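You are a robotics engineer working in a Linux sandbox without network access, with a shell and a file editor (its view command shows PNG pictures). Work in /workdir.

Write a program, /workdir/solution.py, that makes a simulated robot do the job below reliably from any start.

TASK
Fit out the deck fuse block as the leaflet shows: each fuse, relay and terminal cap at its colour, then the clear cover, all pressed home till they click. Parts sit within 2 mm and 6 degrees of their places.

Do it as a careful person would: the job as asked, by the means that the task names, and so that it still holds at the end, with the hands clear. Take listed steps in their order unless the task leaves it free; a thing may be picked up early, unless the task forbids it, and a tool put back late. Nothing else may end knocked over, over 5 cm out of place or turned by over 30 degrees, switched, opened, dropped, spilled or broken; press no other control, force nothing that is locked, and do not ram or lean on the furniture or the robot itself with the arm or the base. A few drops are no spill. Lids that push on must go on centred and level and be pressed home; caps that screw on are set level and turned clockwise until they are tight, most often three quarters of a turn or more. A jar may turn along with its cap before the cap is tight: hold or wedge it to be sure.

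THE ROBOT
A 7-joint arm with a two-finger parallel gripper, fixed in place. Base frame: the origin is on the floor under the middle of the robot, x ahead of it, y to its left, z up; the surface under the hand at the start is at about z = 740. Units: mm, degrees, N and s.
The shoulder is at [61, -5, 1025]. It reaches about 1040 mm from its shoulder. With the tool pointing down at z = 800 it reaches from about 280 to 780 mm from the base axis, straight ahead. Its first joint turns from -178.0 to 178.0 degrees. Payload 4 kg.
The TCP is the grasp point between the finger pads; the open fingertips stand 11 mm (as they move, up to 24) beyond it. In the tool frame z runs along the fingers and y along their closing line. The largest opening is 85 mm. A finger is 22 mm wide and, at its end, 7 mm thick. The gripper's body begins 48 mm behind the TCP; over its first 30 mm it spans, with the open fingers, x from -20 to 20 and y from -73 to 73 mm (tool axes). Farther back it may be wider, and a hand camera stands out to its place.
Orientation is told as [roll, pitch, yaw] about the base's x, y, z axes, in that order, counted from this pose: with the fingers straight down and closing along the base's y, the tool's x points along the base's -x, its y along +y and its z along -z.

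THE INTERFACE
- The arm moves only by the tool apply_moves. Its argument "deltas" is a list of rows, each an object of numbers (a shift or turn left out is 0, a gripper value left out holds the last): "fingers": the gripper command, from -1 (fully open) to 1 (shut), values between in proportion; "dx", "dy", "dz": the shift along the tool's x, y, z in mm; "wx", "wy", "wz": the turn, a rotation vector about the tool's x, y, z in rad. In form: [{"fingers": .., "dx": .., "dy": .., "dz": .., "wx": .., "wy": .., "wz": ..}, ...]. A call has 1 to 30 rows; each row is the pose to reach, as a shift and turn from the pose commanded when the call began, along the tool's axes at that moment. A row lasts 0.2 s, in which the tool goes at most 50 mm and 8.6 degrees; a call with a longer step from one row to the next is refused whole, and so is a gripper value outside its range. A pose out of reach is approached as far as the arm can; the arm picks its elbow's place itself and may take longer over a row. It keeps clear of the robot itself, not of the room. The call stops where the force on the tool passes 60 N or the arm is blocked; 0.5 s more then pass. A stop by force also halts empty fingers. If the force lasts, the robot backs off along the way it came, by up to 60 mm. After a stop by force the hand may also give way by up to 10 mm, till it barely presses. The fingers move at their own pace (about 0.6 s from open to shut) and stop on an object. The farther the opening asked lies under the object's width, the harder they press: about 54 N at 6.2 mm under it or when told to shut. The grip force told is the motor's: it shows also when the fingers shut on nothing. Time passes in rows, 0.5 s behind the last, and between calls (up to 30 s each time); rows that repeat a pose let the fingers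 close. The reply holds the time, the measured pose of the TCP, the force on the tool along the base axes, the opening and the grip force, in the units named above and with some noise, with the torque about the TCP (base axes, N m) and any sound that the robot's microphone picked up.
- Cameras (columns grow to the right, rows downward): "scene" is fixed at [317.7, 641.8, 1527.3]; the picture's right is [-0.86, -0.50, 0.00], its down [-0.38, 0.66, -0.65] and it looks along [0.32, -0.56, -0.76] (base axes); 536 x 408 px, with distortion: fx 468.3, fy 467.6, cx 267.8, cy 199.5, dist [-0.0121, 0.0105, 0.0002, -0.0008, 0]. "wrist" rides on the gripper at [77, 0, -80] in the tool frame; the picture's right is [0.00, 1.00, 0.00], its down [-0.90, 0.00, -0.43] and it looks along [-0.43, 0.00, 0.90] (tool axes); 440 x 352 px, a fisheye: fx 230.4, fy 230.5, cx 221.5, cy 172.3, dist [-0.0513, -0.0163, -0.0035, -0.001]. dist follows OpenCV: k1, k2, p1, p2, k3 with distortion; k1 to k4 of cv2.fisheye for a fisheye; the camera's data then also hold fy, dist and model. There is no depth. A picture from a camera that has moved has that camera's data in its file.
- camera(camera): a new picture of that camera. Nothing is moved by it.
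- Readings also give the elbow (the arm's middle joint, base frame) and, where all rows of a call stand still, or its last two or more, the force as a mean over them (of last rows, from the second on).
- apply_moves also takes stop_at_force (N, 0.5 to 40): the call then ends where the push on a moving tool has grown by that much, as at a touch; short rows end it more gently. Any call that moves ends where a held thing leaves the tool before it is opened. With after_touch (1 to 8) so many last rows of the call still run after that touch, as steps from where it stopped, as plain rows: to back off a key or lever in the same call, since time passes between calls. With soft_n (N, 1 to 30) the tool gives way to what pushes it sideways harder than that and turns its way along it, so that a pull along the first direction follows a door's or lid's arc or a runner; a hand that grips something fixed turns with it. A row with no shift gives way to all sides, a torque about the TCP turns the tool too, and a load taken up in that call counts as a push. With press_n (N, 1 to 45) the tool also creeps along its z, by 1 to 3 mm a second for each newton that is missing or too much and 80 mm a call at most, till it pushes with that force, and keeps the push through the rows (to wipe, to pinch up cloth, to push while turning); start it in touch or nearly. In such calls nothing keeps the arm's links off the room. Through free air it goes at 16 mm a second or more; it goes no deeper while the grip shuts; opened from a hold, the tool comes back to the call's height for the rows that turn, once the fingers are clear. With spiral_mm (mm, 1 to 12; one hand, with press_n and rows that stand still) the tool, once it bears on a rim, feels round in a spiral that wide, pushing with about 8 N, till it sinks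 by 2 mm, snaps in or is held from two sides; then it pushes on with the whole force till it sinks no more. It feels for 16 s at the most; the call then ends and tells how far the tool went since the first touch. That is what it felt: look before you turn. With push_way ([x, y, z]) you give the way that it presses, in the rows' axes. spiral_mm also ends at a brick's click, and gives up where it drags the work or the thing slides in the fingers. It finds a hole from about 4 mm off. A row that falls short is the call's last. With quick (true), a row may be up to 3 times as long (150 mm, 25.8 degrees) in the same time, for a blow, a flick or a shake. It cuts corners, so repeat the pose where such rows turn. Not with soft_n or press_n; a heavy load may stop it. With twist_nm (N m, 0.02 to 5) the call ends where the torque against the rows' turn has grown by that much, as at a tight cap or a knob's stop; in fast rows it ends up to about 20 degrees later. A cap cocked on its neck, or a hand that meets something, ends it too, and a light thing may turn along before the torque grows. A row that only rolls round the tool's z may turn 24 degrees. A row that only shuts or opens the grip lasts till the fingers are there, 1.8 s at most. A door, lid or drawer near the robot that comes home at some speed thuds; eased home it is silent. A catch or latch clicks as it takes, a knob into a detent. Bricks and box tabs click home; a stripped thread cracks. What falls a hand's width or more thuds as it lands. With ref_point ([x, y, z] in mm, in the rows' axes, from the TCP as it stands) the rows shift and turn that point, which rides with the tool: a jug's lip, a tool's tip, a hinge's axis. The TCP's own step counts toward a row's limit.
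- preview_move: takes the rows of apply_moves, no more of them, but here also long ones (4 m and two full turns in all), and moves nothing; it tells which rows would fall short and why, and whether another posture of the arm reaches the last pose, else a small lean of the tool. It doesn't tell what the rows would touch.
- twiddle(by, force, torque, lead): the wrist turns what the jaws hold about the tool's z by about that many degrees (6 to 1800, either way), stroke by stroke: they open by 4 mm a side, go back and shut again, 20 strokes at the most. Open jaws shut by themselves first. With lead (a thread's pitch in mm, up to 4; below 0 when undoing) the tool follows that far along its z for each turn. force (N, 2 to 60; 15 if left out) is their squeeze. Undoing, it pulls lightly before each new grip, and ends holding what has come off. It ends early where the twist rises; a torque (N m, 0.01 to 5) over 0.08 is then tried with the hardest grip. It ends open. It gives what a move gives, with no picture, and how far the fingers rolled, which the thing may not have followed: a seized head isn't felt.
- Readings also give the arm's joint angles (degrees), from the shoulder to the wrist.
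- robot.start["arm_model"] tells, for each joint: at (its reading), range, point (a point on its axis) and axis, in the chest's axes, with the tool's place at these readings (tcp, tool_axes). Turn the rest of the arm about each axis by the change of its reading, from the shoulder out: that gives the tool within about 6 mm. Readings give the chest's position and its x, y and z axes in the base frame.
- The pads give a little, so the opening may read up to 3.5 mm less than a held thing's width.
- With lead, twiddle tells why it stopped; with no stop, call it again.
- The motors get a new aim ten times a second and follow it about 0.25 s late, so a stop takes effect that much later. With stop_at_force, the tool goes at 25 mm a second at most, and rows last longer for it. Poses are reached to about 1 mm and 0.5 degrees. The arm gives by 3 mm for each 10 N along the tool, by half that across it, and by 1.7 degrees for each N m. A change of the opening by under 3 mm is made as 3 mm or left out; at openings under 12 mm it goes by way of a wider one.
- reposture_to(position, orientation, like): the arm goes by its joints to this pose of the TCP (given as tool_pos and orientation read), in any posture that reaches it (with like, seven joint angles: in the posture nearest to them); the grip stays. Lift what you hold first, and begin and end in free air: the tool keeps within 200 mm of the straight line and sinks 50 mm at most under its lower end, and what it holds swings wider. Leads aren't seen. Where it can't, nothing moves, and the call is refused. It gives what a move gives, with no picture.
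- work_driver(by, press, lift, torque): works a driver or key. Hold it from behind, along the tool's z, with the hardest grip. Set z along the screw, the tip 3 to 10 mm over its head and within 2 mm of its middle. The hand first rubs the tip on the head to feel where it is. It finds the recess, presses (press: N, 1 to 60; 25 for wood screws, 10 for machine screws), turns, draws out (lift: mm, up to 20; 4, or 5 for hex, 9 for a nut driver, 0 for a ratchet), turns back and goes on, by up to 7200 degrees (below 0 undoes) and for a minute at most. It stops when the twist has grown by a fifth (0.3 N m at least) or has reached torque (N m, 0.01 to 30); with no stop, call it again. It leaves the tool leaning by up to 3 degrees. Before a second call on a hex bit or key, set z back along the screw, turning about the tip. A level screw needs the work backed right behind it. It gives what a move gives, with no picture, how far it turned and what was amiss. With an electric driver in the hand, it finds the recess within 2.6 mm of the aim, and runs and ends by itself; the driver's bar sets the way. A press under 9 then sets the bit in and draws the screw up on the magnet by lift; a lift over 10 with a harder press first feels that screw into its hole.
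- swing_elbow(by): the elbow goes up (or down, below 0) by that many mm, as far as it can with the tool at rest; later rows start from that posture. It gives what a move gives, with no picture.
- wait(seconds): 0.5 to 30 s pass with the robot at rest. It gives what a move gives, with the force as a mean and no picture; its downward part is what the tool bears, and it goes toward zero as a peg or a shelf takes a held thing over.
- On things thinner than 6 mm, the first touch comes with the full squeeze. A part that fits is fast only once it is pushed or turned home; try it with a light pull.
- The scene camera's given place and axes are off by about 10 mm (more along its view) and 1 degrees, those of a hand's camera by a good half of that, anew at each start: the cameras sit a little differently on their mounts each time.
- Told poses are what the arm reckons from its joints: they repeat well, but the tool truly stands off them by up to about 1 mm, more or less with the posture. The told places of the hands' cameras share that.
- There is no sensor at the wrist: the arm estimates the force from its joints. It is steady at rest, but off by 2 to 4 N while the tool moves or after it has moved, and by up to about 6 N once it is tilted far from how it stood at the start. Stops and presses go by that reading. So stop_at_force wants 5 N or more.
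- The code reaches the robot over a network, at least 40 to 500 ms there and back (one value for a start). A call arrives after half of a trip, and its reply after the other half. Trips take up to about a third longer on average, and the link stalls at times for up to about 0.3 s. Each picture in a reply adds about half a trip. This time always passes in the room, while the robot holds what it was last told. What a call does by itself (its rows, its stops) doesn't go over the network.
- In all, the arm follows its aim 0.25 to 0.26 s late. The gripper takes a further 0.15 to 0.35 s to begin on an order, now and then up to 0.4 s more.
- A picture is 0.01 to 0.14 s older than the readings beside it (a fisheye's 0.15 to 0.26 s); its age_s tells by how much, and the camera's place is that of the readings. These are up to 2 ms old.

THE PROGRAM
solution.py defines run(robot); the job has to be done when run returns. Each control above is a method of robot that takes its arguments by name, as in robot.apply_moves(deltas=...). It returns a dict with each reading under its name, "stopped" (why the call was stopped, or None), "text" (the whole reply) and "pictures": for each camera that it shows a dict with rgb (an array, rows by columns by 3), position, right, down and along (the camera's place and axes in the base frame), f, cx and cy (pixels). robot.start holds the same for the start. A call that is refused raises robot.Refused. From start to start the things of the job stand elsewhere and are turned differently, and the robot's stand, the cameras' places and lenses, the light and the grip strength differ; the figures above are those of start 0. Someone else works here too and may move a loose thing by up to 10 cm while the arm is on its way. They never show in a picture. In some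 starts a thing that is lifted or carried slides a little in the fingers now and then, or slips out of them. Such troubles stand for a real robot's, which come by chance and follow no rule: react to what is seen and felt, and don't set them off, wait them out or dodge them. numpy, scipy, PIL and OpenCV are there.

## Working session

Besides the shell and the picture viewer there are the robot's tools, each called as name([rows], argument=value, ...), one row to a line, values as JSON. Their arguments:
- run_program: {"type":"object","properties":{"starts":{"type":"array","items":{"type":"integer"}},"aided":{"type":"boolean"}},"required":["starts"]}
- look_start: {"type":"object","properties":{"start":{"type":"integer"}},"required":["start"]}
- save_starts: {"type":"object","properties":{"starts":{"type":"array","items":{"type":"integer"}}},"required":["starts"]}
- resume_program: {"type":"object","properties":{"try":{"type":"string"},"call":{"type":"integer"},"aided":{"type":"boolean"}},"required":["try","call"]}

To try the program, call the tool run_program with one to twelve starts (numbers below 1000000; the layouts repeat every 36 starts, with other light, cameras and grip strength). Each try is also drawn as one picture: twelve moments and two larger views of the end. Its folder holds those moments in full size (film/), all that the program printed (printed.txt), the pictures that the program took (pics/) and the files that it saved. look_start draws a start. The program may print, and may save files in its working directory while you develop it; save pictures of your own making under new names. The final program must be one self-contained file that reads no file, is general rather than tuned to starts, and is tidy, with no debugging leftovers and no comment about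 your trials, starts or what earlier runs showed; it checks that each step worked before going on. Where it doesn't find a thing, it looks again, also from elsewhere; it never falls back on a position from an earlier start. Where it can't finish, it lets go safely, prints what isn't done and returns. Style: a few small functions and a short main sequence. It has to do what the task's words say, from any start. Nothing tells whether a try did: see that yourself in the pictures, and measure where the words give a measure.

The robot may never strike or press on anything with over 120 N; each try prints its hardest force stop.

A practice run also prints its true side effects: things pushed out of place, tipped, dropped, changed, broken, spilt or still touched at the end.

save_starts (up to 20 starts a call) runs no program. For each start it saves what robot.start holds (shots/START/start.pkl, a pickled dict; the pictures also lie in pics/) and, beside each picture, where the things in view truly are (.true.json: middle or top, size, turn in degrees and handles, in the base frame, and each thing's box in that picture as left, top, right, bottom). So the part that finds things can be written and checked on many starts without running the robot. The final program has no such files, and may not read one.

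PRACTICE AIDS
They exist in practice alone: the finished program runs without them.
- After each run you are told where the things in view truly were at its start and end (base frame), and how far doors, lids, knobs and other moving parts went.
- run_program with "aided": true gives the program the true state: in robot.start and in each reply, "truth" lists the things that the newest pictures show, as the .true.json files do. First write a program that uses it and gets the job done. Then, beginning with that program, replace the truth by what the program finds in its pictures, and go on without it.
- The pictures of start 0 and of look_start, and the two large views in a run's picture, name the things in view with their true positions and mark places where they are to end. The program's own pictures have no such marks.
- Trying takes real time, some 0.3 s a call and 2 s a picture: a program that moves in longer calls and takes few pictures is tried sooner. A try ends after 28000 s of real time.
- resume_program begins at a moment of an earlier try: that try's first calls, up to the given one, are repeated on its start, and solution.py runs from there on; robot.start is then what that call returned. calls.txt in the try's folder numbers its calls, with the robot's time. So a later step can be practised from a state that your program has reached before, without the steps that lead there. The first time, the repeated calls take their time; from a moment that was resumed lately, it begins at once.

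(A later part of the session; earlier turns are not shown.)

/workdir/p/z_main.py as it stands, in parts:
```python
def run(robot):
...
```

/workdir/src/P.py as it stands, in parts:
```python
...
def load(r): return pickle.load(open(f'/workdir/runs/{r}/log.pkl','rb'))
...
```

```bash
cd /workdir; cat p/h_work.py p/z_main.py src/dev.py src/b.sh src/P.py src/pv.py src/t34.py src/t36.py src/st.py
```

```text
# ---------------------------------------------------------------- handling the parts

# Forces: a touch, a pull that doesn't lift the board, a push that tries a socket, and one that sends anything home.
TOUCH, PULL, GENTLE, FIRM = 8.0, 14.0, 26.0, 52.0
# How far above its place a part first meets it.
ENTRY = {FUSE: 12.5, RELAY: 12.0, CAP: 18.0, COVER: 8.0}
# Where to feel for the opening: along the pads, then across them.
PROBES = np.array([(0, 0), (2.5, 0), (-2.5, 0), (0, 2.2), (0, -2.2), (5, 0), (-5, 0)])


def confirm(bench, part):
    """Looks at the part from where the hand is and sets its pose right. Returns how far off it was."""
    back, = with_parts([bench.picture()], bench.others(part))
    before, part.pose = part.pose, refit(back, part)
    say('confirm', step_between(before, part.pose)[[0, 1, 5]] * (1, 1, 57.3), doubt([back], part, part.pose))
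    if doubt([back], part, part.pose) > 0.3:
        raise Trouble(f"the {part.name} isn't where it was")
    return apart(before, part.pose)


def work_loose(arm, part, idle):
    """Frees a part whose blade is wedged askew in a holder's slot: twists it to and fro under a light pull."""
    way, centre = np.sign(part.pose[0, 0] * part.pose[1, 0]), shift(origin(part.pose))
    twists = centre @ turn(Z, way * np.array([0, 35, 8, 35, 8, 35, 0])) @ inv(centre)
    for _ in range(15 * (HOLDERS.distances(origin(centre)[None]).min() < 25)):
        check(arm.follow(twists @ shift(0, 0, GIVE * (PULL + 3 - (idle - arm.force)[2])) @ arm.aim))
        note('loosen', arm, centre)
        if (idle - arm.force)[2] < 4:
            return
    raise Trouble(f'the {part.name} is stuck')


def lift(bench, part):
    """Draws the gripped part out of where it is."""
    arm, idle = bench.arm, bench.arm.force
    out = shift(20 * (part.pose[:3, 2] if part.pose[2, 2] > 0.9 else Z)) @ arm.aim
    path = np.array([out, shift(20 * Z) @ out])
    stop = arm.follow(path, 4, stop_at_force=PULL)
    note('lifted', arm, path[1], stop)
    if 'force' in str(stop):
        work_loose(arm, part, idle)
        stop = arm.line(path[1], 4, stop_at_force=PULL)
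    check(stop)
    bench.held, part.pressed = part, False
    check_grip(bench)


def take(bench, part, move):
    """Grips the part and lifts it, unless it turns out to lie so that another grip may be better."""
    arm = bench.arm
    arm.opening = move.width + 2 * move.slack
    bench.travel(part.pose @ move.hold @ shift(0, 0, -HOVER))
    distance, angle = confirm(bench, part)
    if distance > 2.5 or angle > 8 and part.kind is not CAP:
        return False
    tool = part.pose @ move.hold
    bench.misses.append(tool)
    check(arm.reach(tool @ shift(0, 0, -26), 8))
    arm.settle(tool @ shift(0, 0, -26))
    stop = arm.reach(tool, 5, stop_at_force=TOUCH)
    note('at', arm, tool, stop)
    if apart(arm.pose, tool)[0] > 2.5:
        raise Trouble(f'the fingers met something at the {part.name}')
    move.hold = inv(part.pose) @ arm.pose
    arm.grip(0)
    note('shut', arm, tool)
    if not (15 < arm.width if move.stage == 3 else -3.5 < arm.width - move.width < 2.5):
        raise Trouble(f"the {part.name} isn't between the fingers")
    lift(bench, part)
    bench.misses.pop()
    return True


def check_grip(bench):
    if bench.arm.width < 5:
        raise Trouble(f'the {bench.held.name} has left the fingers')


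def let_go(bench, pose):
    arm = bench.arm
    bench.held.pose, bench.held = pose, None
    arm.grip(arm.width + 2 * RELEASE)
    check(arm.line(arm.aim @ shift(0, 0, -HOVER), 10))


def press(arm, tool, idle, most):
    """Pushes down toward the tool pose ever harder, till a click. Returns how far above that pose it got."""
    relaxed, clicks, way = arm.aim, arm.clicks, Z + SPREAD * arm.outward(origin(tool))
    for _ in range(14):
        missing, off = most - (arm.force - idle)[2], origin(arm.pose) - origin(tool)
        if arm.clicks > clicks or missing < 2 or length(off[:2]) > 3 or off[2] < -3:
            break
        stop = arm.line(shift(-GIVE * min(missing, 12) * way) @ arm.aim, 4)
        note('press', arm, tool, arm.clicks, *[stop] * bool(stop))
        if stop:
            break
    height = arm.above(tool)
    check(arm.line(relaxed, 8))
    return height


def enter(bench, part, move):
    """Feels for the socket or holder with the held part. Returns the tool's pose for it and the force at rest."""
    arm, along = bench.arm, unit(np.cross(bench.arm.aim[:3, 1], Z))
    for probe in PROBES:
        tool = shift(probe @ [along, np.cross(Z, along)]) @ move.target @ move.hold
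        over = shift(0, 0, ENTRY[part.kind] + 6) @ tool
        check(arm.reach(over, 8))
        arm.settle(over)
        idle = arm.force
        note('above', arm, over, probe)
        check(arm.reach(shift(0, 0, 2) @ tool, 4))
        note('down', arm, tool, arm.clicks)
        check_grip(bench)
        height = arm.above(tool)
        if height < ENTRY[part.kind] - 4 or press(arm, tool, idle, GENTLE) < height - 2:
            return tool, idle
        check(arm.line(over, 8))
    raise Trouble(f"the {part.name} doesn't go in")


def put(bench, part, move):
    """Takes the held part to its target; in a seat it is pressed home."""
    arm, tool, load = bench.arm, move.target @ move.hold, part.kind.solid.at(inv(move.hold))
    bench.travel(shift(0, 0, HOVER) @ tool, load)
    check_grip(bench)
    back = bench.picture(load)
    back.view.extra = part.name, move.hold, move.stage
    clicks = arm.clicks
    if move.stage > 1:
        check(arm.reach(shift(0, 0, 20) @ tool, 10))
        stop = arm.reach(shift(0, 0, -1) @ tool, 4, stop_at_force=TOUCH)
        note('down', arm, tool, stop)
    else:
        tool, idle = enter(bench, part, move)
        if move.stage == 0 and arm.clicks == clicks:
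            press(arm, tool, idle, FIRM)
    part.seated = move.stage == 0 and arm.clicks > clicks
    let_go(bench, move.target)
    if move.stage == 2:
        confirm(bench, part)
    elif move.stage == 3:
        part.pose, bench.upset = None, origin(move.target)


def seat_under(part):
    """The seat that the part already stands in, or None."""
    for seat in part.seats:
        off = origin(part.pose) - origin(seat)
        if length(off[:2]) < 3 and off[2] < ENTRY[part.kind] - 2 and abs(part.pose[2, 2]) > 0.95:
            return seat


def press_on_top(bench, part, seat):
    """Presses a part home with the shut fingertips."""
    arm, part.pressed = bench.arm, True
    top = origin(seat) + Z * part.kind.body.grown(0.3).corners()[:, 2].max()
    tools = np.array([shift(top) @ turn(np.cross(arm.outward(top), Z), out) @ turn(Z, heading) @ DOWN
                      for out in (0, 10, 20) for heading in (180, 90, 270)])
    tool = tools[np.argmin(arm.strain(shift(0, 0, HOVER) @ tools) + lean(-tools[:, :3, 2]) / 20)] @ shift(0, 0, -tip(0))
    tool = shift(0, 0, top[2] - fingers(0).at(tool).corners()[:, 2].min()) @ tool
    bench.travel(shift(0, 0, 35) @ tool)
    arm.grip(0)
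    arm.settle(shift(0, 0, 35) @ tool)
    idle, clicks = arm.force, arm.clicks
    check(arm.reach(tool, 4))
    note('top', arm, tool, arm.clicks)
    height = 0 if arm.clicks > clicks else press(arm, tool, idle, FIRM)
    if arm.clicks > clicks or abs(height) < 1.5:
        part.pose, part.seated = seat, True
    check(arm.line(shift(0, 0, HOVER) @ arm.aim, 10))
    if not part.seated:
        raise Trouble(f"the {part.name} doesn't click home")


def ways_out(part, move):
    """Grips and stages to try when a move has failed; a relay's blades may stand crosswise to how they seemed."""
    crosswise = [(turn(Z, 90) @ move.hold, move.stage)] if part.kind is RELAY and move.stage < 2 else []
    return crosswise + [(move.hold, stage) for stage in range(move.stage + 1, 4)]


def recover(bench, move):
    """Sets down what the hand still holds, and takes the open hand out of the way."""
    arm = bench.arm
    for hold, stage in ways_out(bench.held, move) if bench.held else []:
        if not bench.held or 'force' in str(arm.line(shift(0, 0, 25) @ arm.pose, 4, stop_at_force=PULL)) or arm.width < 5:
            break
        other = reroute(bench, hold, move.width, stage)
        say('way out', stage, other.cost)
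        if other.hold is not None:
            with contextlib.suppress(Trouble):
                put(bench, bench.held, other)
    if bench.held:
        bench.held.pose, bench.held = None, None
        if arm.width > 5:
            arm.line(shift(0, 0, MAT - arm.pose[2, 3]) @ arm.pose, 5, stop_at_force=TOUCH)
    if arm.opening == 0:
        arm.grip(min(arm.width + 2 * RELEASE, OPEN))
    arm.line(arm.pose @ shift(0, 0, -30), 10)
    bench.upset = origin(arm.pose @ shift(0, 0, 60))


def fit_out(bench, wanted):
    """Seats parts of one sort, looking again after any trouble."""
    for _ in range(20):
        left, move = [part for part in wanted if not part.seated], None
        if not left:
            return
        try:
            known = bench.look_for(left)
            standing = [part for part in known if not part.pressed and seat_under(part) is not None]
            if standing:
                say('\n== on top', standing[0].name)
                press_on_top(bench, standing[0], seat_under(standing[0]))
                continue
            part, move = plan(bench, known)
            say('\n==', part.name, origin(part.pose).round(), 'st', move.stage, 'cost', round(move.cost), 'w', move.width, move.slack, 'sl', round(lean(-(part.pose @ move.hold)[:3, 2])), round(lean(-(move.target @ move.hold)[:3, 2])), origin(move.target).round(), 't', round(bench.arm.reply['time_s']), 'pic', len(_LOG))
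            if take(bench, part, move):
                put(bench, part, move)
        except Trouble as trouble:
            say('TROUBLE', trouble)
            recover(bench, move)
    raise Trouble(f"the {wanted[0].name} can't be seated")
def run(robot):
    bench = Bench(robot)
    try:
        bench.parts = list_parts(bench.find_kit())
        bench.survey()
        for _, wanted in itertools.groupby(bench.parts, lambda part: part.name):
            fit_out(bench, list(wanted))
        print('All parts have clicked home.')
    except Trouble as trouble:
        print(f'Stopped: {trouble}. Not seated:', ', '.join(part.name for part in bench.parts if not part.seated) or 'all')
    finally:
        bench.arm.line(shift(0, 0, 80) @ bench.arm.aim)
        bench.snapshot()
        dump(bench)
import pickle as _pk, time as _tm
_LOG=[]; _out=open('dev.txt','w')
def say(*a):
    print(*[np.array2string(x,precision=2,suppress_small=True,max_line_width=200) if isinstance(x,np.ndarray) else round(x,2) if isinstance(x,float) else x for x in a],file=_out,flush=True)
_snap=Bench.snapshot
def _snapshot(self):
    r=self.arm.robot.camera(camera="wrist"); pic=r['pictures']['wrist']
    v=View(self.camera,pic,self.kit,self.arm.width+5*bool(self.held)); v.n=len(_LOG)
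    _LOG.append(dict(pic=pic,tool=self.arm.reading,width=self.arm.width,truth=r.get('truth'),t=self.arm.reply['time_s'],view=v,parts=[(p.name,p.pose,p.seated) for p in self.parts]))
    return v
Bench.snapshot=_snapshot
def dump(bench):
    for l in _LOG:
        v=l.pop('view'); l['kit']=v.kit; l['extra']=getattr(v,'extra',None)
    _pk.dump(dict(log=_LOG,mount=bench.camera.mount,shoulder=bench.arm.shoulder,kit=bench.arm.kit,parts=[(p.name,p.pose,p.seated) for p in bench.parts]),open('run.pkl','wb'))
def note(tag,arm,goal,*more):
    s=step_between(goal,arm.pose)
    say(f'  {tag:8}',s[:3].round(1),np.degrees(s[3:]).round(1),'lag',(origin(arm.pose)-origin(arm.aim)).round(1),'F',arm.force.round(0),'w',arm.width,*[m.round(0) if isinstance(m,np.ndarray) else m[:60] if isinstance(m,str) else m for m in more])
cd /workdir; src/mk.sh p/[a-y]_*.py src/dev.py p/z_main.py
import glob,os,sys,pickle,time,json
sys.path.insert(0,'/workdir/src')
from mont import mont
for _f in sorted(glob.glob('/workdir/p/[a-y]_*.py')): exec(compile(open(_f).read(),_f,'exec'))
np.set_printoptions(precision=2,suppress=True,linewidth=170)
def load(r): return pickle.load(open(f'/workdir/runs/{r}/log.pkl','rb'))
def draw(v,edges,solid,scale=2,im=None,col=(255,0,255)):
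    if im is None: im=cv2.resize(np.clip(v.rgb,0,255).astype(np.uint8),None,fx=scale,fy=scale,interpolation=cv2.INTER_CUBIC)
    e=edges if solid is None else v.showing(edges,solid)
    for p in v.project(e[:,0]): cv2.circle(im,tuple(((p+0.5)*scale-0.5).round().astype(int)),1,col,-1)
    return im
PAL=np.array([(150,180,220),(60,60,60),(170,130,90),(0,0,255),(0,190,0),(255,255,0),(255,120,0),(255,0,0)],np.uint8)
def showh(h):
    im=np.zeros(h.shape+(3,),np.uint8)
    for b,c in zip((MAT_BLUE,WOOD,DARK,LIGHT,BLUE,GREEN,YELLOW,ORANGE,RED),((150,180,220),(170,130,90),(40,40,40),(230,230,230),(0,0,255),(0,190,0),(255,255,0),(255,120,0),(255,0,0))): im[h&b>0]=c
    im[h==(DARK|WOOD)]=(90,60,30); im[h==(DARK|MAT_BLUE)]=(50,70,110); im[h==ANY]=(128,0,128)
    return im
from lay import *
def getrun(r):
    D=pickle.load(open(f'/workdir/runs/{r}/run.pkl','rb')); L=D['log']; cam=Camera(L[0]['pic'],L[0]['tool']); cam.mount=D['mount']
    return D,L,cam
def getview(L,cam,i):
    l=L[i]; v=View(cam,l['pic'],l['kit'],l['width']); v.n=i; return v
if __name__=='__main__':
    ims=[]; sc=float(os.environ.get('SC',1)); crop=os.environ.get('CROP')
    for a in sys.argv[1:]:
        r,idx=a.split(':'); D,L,cam=getrun(r)
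        for i in eval(f'[{idx}]'):
            im=L[i]['pic']['rgb'].copy()
            if crop: im=im[110:300,130:310].copy()
            im=cv2.resize(im,None,fx=sc,fy=sc,interpolation=cv2.INTER_CUBIC)
            cv2.putText(im,str(i),(4,16),0,0.6,(255,0,255),2); ims.append(im)
    mont(ims,int(os.environ.get('COLS',3)))
from pv import *
for r in sys.argv[1:]:
    D,L,cam=getrun(r); out=[]
    for i,l in enumerate(L):
        if l['extra'] and l['truth']:
            name,hold,stage=l['extra']; kind={'fuse':FUSE,'relay':RELAY,'cap':CAP,'cover':COVER}[name.split()[-1]]
            pose=l['tool']@inv(hold); c=kind.solid.corners(); mid=(c.max(0)+c.min(0))/2
            p=apply(pose,mid[None])[0]
            t=min(l['truth'],key=lambda t:length(np.array(t['centre'])-p))
            d=np.array(t['centre'])-p
            out.append((i,name,stage,d,d@l['tool'][:3,:3],t.get('tilt',0)-lean(pose[:3,2])))
    m=np.median([o[3] for o in out],0)
    print(r,'median',m,'n',len(out))
    for o in out:
        if length(o[3]-m)>1.8 or abs(o[5])>3: print('   ',o[0],o[1],o[2],'base',(o[3]-m).round(1),'tilt',round(o[5]))
from pv import *
KN={'fuse':FUSE,'relay':RELAY,'cap':CAP,'cover':COVER}
ims=[]
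for a in sys.argv[1:]:
    r,idx=a.split(':'); D,L,cam=getrun(r)
    for i in eval(f'[{idx}]'):
        v=getview(L,cam,i); name,hold,st=L[i]['extra']; k=KN[name.split()[-1]]; pose=v.tool@inv(hold)
        e=moved(np.vstack([k.edges]+([box_edges(k.pins,4)] if len(k.pins.poses) else [])),pose)
        im=draw(v,e,k.solid.grown(-0.3).at(pose),scale=3)
        c=(v.project(origin(pose)[None])[0]*3).astype(int)
        im=im[c[1]-170:c[1]+100,c[0]-135:c[0]+135].copy(); cv2.putText(im,f'{r[-2:]}:{i}',(4,16),0,0.6,(255,0,255),2); ims.append(im)
mont(ims,6)
import re,sys,glob,collections,numpy as np
D=collections.defaultdict(list); C=collections.defaultdict(list); S=[]; TR=collections.Counter()
def vec(s): return [float(x) for x in s.split()]
for f in sorted(sum((glob.glob(f'/workdir/runs/{a}/dev.txt') for a in sys.argv[1:]),[])):
    kind=None; last=None
    for n,l in enumerate(open(f)):
        if l.startswith('=='):
            kind=l.split()[2]; st=int(re.search(r' st (\d)',l)[1]) if ' st ' in l else 9; first=True
        m=re.match(r'  (\w+) +\[(.*?)\] \[(.*?)\] lag \[(.*?)\] F \[(.*?)\] w (\S+) ?(.*)',l)
        if m:
            tag=m[1]; p=vec(m[2]); F=vec(m[5])
            if tag=='down' and st<2: D[kind,st].append((p[2],F[2]))
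            if tag in('down','press') and st==0 and m[7].strip().isdigit():
                c=int(m[7]); 
                if last is not None and c>last: C[kind].append(F[2])
                last=c
        if l.startswith('slid'):
            v=np.linalg.norm(vec(l[6:].strip(' []\n')))
            if v>1.2: S.append((f.split('/')[-2][4:],n+1,kind,st,round(float(v),1)))
        if l.startswith('TROUBLE'): print(f.split('/')[-2],n+1,kind,st,l[8:90].strip())
for k in sorted(D): print(k,len(D[k]),'heights',np.percentile([h for h,_ in D[k]],[0,10,50,90,100]).round(1),'top',sorted([h for h,_ in D[k]])[-8:])
for k in C: print('click',k,len(C[k]),np.percentile(C[k],[0,10,50,90,100]))
print(S)
```

```bash
cd /workdir/src; export OMP_NUM_THREADS=1; python t34.py 023_start50 023_start71 023_start45 023_start41 023_start55 023_start57 018_start1 018_start3 018_start12 018_start31 2>&1 | head -120; ls /workdir/runs
```

```text
023_start50 median [0.13 0.55 0.01] n 41
    58 orange fuse 0 base [0.4 2.  0.2] tilt 12
    64 orange fuse 0 base [-0.1 -2.2 -0.1] tilt 1
    83 green fuse 0 base [ 0.4 -1.9 -2. ] tilt 0
    88 red fuse 0 base [ 0.2  0.3 -2.2] tilt 5
    96 black relay 2 base [ 1.1 -0.9 -1.2] tilt -2
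    123 clear cover 0 base [ 1.4 -0.4  1. ] tilt 0
    153 clear cover 0 base [ 0.9 -0.4 -2.6] tilt 0
023_start71 median [ 0.07  0.29 -0.17] n 28
    55 orange fuse 0 base [-0.3 -3.  -0.2] tilt 8
    56 orange fuse 1 base [0.9 0.4 0.7] tilt 17
    67 orange fuse 0 base [ 0.2  0.1 -7.1] tilt 0
    77 green fuse 0 base [-0.4  1.3 -3.5] tilt 4
023_start45 median [ 0.08 -0.34  2.57] n 15
    30 blue fuse 2 base [-0.4 -0.1 -3.4] tilt 0
    33 blue fuse 1 base [-0.9  0.8 -3.5] tilt 0
    35 blue fuse 0 base [ 0.2  0.  -1.8] tilt 0
    37 yellow fuse 0 base [-0.3  0.3 -5.3] tilt 1
    39 yellow fuse 2 base [ 0.  -0.3 -2.6] tilt 0
    42 yellow fuse 1 base [ 0.2  4.2 -4.6] tilt 5
    50 yellow fuse 0 base [ 0.6 -1.7  7.4] tilt 125
    56 yellow fuse 0 base [0.  3.5 0. ] tilt 59
    62 yellow fuse 0 base [-1.2 -3.6  9.6] tilt 155
    68 yellow fuse 0 base [-0.3  9.8  5.5] tilt 93
    74 yellow fuse 0 base [-0.5 -9.9  4.2] tilt 97
    80 yellow fuse 0 base [ 1.1 10.7  9.2] tilt 100
    86 yellow fuse 0 base [ 0.2 -7.4  6.6] tilt 119
    92 yellow fuse 0 base [-0.1  9.7  6.5] tilt 105
023_start41 median [ 0.45 -0.62 -0.45] n 25
    35 blue fuse 0 base [-1.6  0.8  1. ] tilt 0
    45 yellow fuse 3 base [-0.8  0.2  0. ] tilt -4
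    72 red fuse 1 base [ 0.4  2.5 -3.1] tilt 1
    87 black cap 0 base [-0.5  1.8 -0. ] tilt 0
023_start55 median [-0.7  -0.17 -0.68] n 22
    39 yellow fuse 0 base [-1.3 -1.5 -1.9] tilt 2
    82 clear cover 0 base [ 0.5 -0.3 -5.1] tilt 0
023_start57 median [0.27 0.06 0.19] n 30
    31 blue fuse 1 base [-0.5  1.1 -3.4] tilt 1
    87 red fuse 0 base [ 0.3 -0.9 -4. ] tilt 0
018_start1 median [-0.09 -0.17 -0.04] n 24
018_start3 median [ 0.08 -0.3   0.43] n 23
    73 black relay 0 base [0.  0.  1.9] tilt 1
018_start12 median [ 0.22  0.07 -0.51] n 25
    44 yellow fuse 1 base [-0.8  0.  -2.9] tilt 1
    50 orange fuse 0 base [ 0.5  0.  -2.1] tilt 1
018_start31 median [-0.54  0.01 -0.3 ] n 29
    47 yellow fuse 0 base [ 1.5 -1.1 -0. ] tilt 0
    55 green fuse 0 base [ 0.8 -0.  -2.6] tilt 0
    91 black relay 1 base [ 0.3  0.1 -1.9] tilt 2
002_start1
004_start0
005_start0
006_start0
006_start3
007_start2
008_start0
009_start1
009_start10
009_start2
009_start9
010_start0
010_start1
011_start14
011_start6
012_start0
012_start11
012_start12
012_start16
012_start20
012_start23
012_start29
012_start31
012_start33
012_start34
012_start35
012_start9
013_start0
015_start1
015_start10
015_start13
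015_start15
015_start17
015_start18
015_start2
015_start3
015_start4
015_start5
015_start7
015_start8
016_start1
016_start3
016_start5
016_start9
017_start1
018_start1
018_start12
018_start3
018_start31
018_start5
018_start9
019_start9
020_start9
021_start9
022_start9
023_start41
023_start45
023_start50
023_start55
023_start57
023_start71
lag9
```

```bash
cd /workdir/src; export OMP_NUM_THREADS=1; python t36.py 023_start50:58,64,83,88,96,153 023_start71:55,56,67,77 023_start45:37,42,50,56,62 023_start41:72,87 023_start55:39,82 023_start57:31,87 018_start12:44,50 018_start31:91
```

```text
(no output)
```

View /workdir/v/a.png

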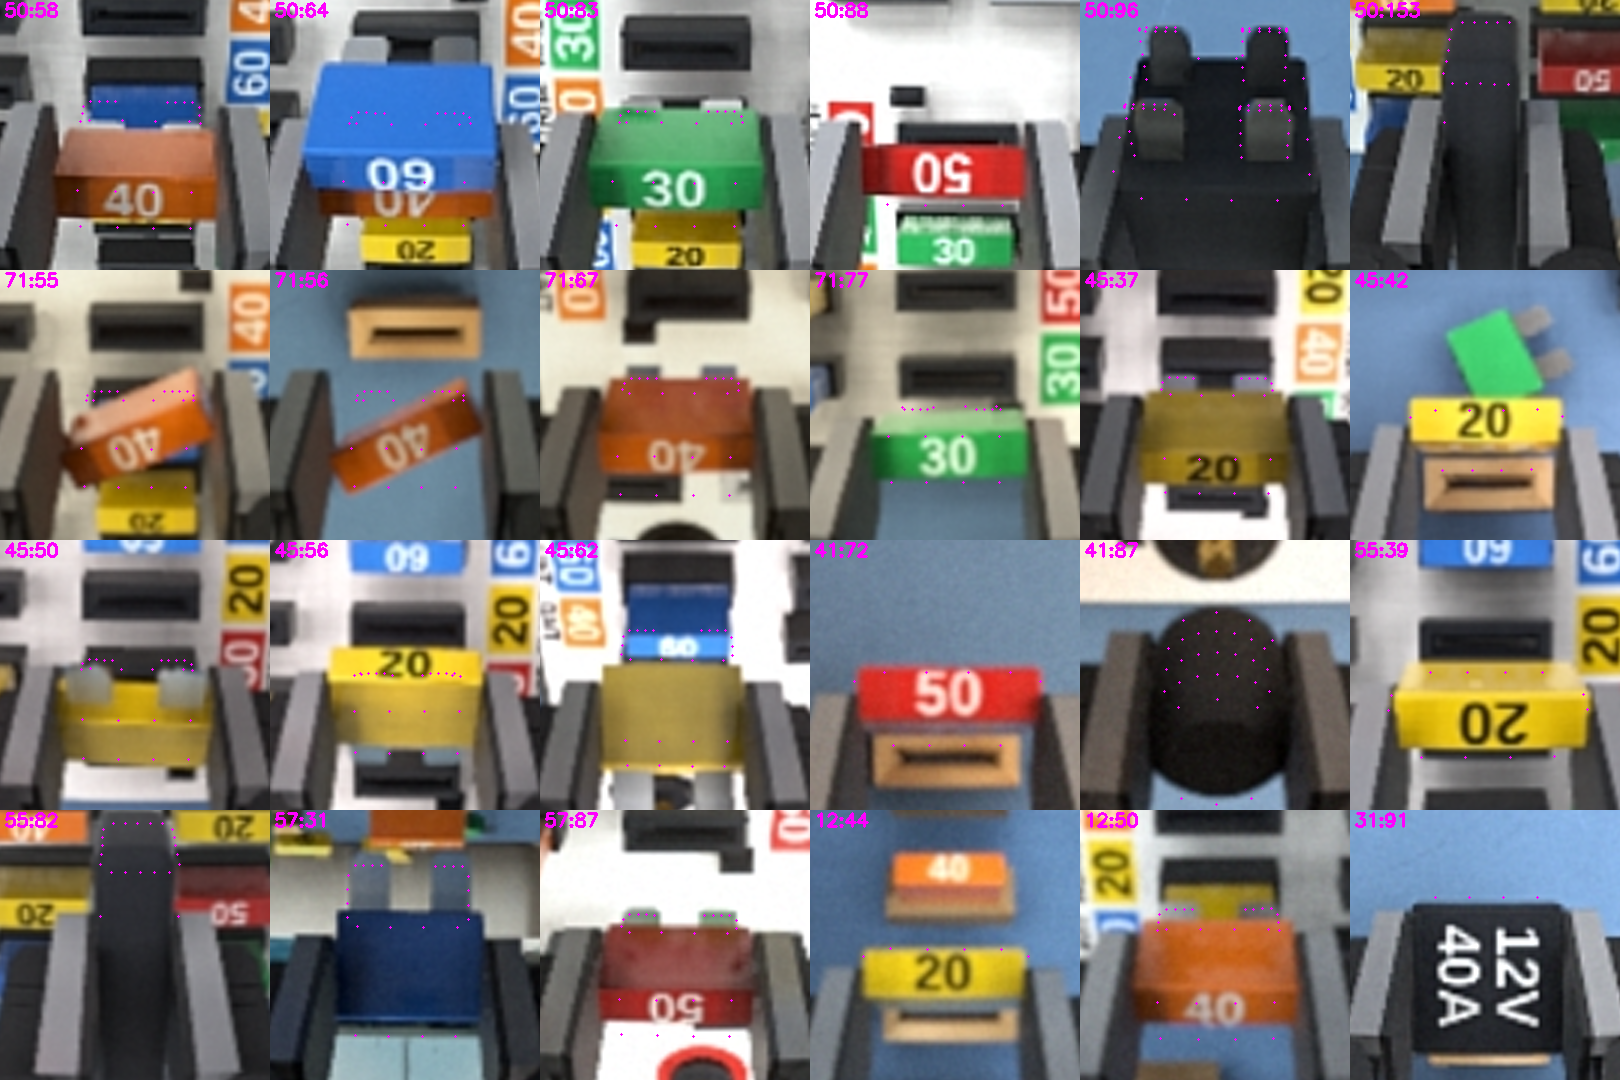

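```bash
cd /workdir; cp -r p src/p_023; cat src/ed.py src/t16.py src/mont.py; python - <<'E'
import pickle
D=pickle.load(open('runs/023_start45/run.pkl','rb'))
l=D['log'][42]
for t in l['truth'][:6]: print(t)
E
```

```text
def sub(f,a,b):
    f='/workdir/p/'+f; s=open(f).read(); assert s.count(a)==1,(f,a,s.count(a)); open(f,'w').write(s.replace(a,b))
from cal import *
G=(lattice(5,42,88,8)+(-25,0,10)).reshape(85,177,17,3)
for r in ([nm(k) for k in sys.argv[1:]] or RUNS):
    B=backs(r); T=truths(r,None)
    parts=[Part(RELAY,c) for c in (LIGHT,DARK,DARK)]+[Part(FUSE,c) for c in (BLUE,YELLOW,ORANGE,GREEN,RED) for _ in (0,1)]+[Part(CAP,RED),Part(COVER,DARK),Part(CAP,DARK)]
    t=time.time(); low=[]
    for i,p in enumerate(parts):
        S=likely_spots(B,p,G,3 if p.colour in(DARK,RED) else 1)
        P=[fit(B,p,s) for s in S]; sc=[a for a,_ in P]
        p.pose=P[np.argmax(sc)][1]; low.append(int(max(sc)))
        sup=[b.support(p.looks(p.pose)) for b in B]
        worst=max((e==-1).mean() for e in sup if len(e)>100)
        B=[Backdrop(b.view,p.looks(p.pose),b) for b in B]
        c=origin(p.pose@shift(0,0,{FUSE:-6.25,RELAY:-5.7,CAP:0,COVER:-20.5}[p.kind]))
        tt=min([t for t in T if t['name'].endswith(p.kind.name) and (p.kind is COVER or t['name'].startswith(p.name.split()[0]))],key=lambda t:length(t['c']-c))
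        dl=abs(lean(p.pose[:3,2])-tt['tilt'])
        if length(c-tt['c'])>1.6 or dl>4 or worst>0.3: print('  ',i,p.name,origin(p.pose),lean(p.pose[:3,2]).round(1),'err',c-tt['c'],tt['tilt'],np.round(sc),round(worst,2))
    print(r,round(time.time()-t,1),low)
    pickle.dump([(p.name,p.pose) for p in parts],open(f'/workdir/runs/{r}/poses.pkl','wb'))
import sys,pickle,cv2,numpy as np
def mont(ims,cols,scale=1,path='/workdir/v/a.png'):
    ims=[cv2.resize(i,None,fx=scale,fy=scale,interpolation=cv2.INTER_CUBIC) for i in ims]
    h=max(i.shape[0] for i in ims); w=max(i.shape[1] for i in ims)
    ims=[np.pad(i,((0,h-i.shape[0]),(0,w-i.shape[1]),(0,0))) for i in ims]
    while len(ims)%cols: ims.append(np.zeros_like(ims[0]))
    cv2.imwrite(path,np.vstack([np.hstack(ims[i:i+cols]) for i in range(0,len(ims),cols)])[...,::-1])
if __name__=='__main__':
    L=pickle.load(open(sys.argv[1]+'/log.pkl','rb'))
    idx=eval(sys.argv[2]); mont([L[i]['pic']['rgb'] for i in idx],int(sys.argv[3]),float(sys.argv[4]))
{'name': 'blue maxi fuse', 'centre': [599.0, -80.0, 791.0], 'size': [9.0, 29.0, 34.0], 'yaw': -90.0, 'tilt': 0, 'foot_top_z': [774.0, 808.0]}
{'name': 'blue maxi fuse', 'centre': [651.0, -5.0, 791.0], 'size': [9.0, 29.0, 34.0], 'yaw': -90.0, 'tilt': 0, 'foot_top_z': [774.0, 808.0]}
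{'name': 'yellow maxi fuse', 'centre': [580.0, 234.0, 820.0], 'size': [9.0, 29.0, 34.0], 'yaw': -91.0, 'tilt': 5, 'foot_top_z': [803.0, 838.0]}
{'name': 'yellow maxi fuse', 'centre': [651.0, -30.0, 791.0], 'size': [9.0, 29.0, 34.0], 'yaw': -90.0, 'tilt': 0, 'foot_top_z': [774.0, 808.0]}
{'name': 'orange maxi fuse', 'centre': [510.0, 158.0, 767.0], 'size': [9.0, 29.0, 34.0], 'yaw': -90.0, 'tilt': 0, 'foot_top_z': [750.0, 784.0]}
{'name': 'orange maxi fuse', 'centre': [580.0, 158.0, 767.0], 'size': [9.0, 29.0, 34.0], 'yaw': -90.0, 'tilt': 0, 'foot_top_z': [750.0, 784.0]}
```

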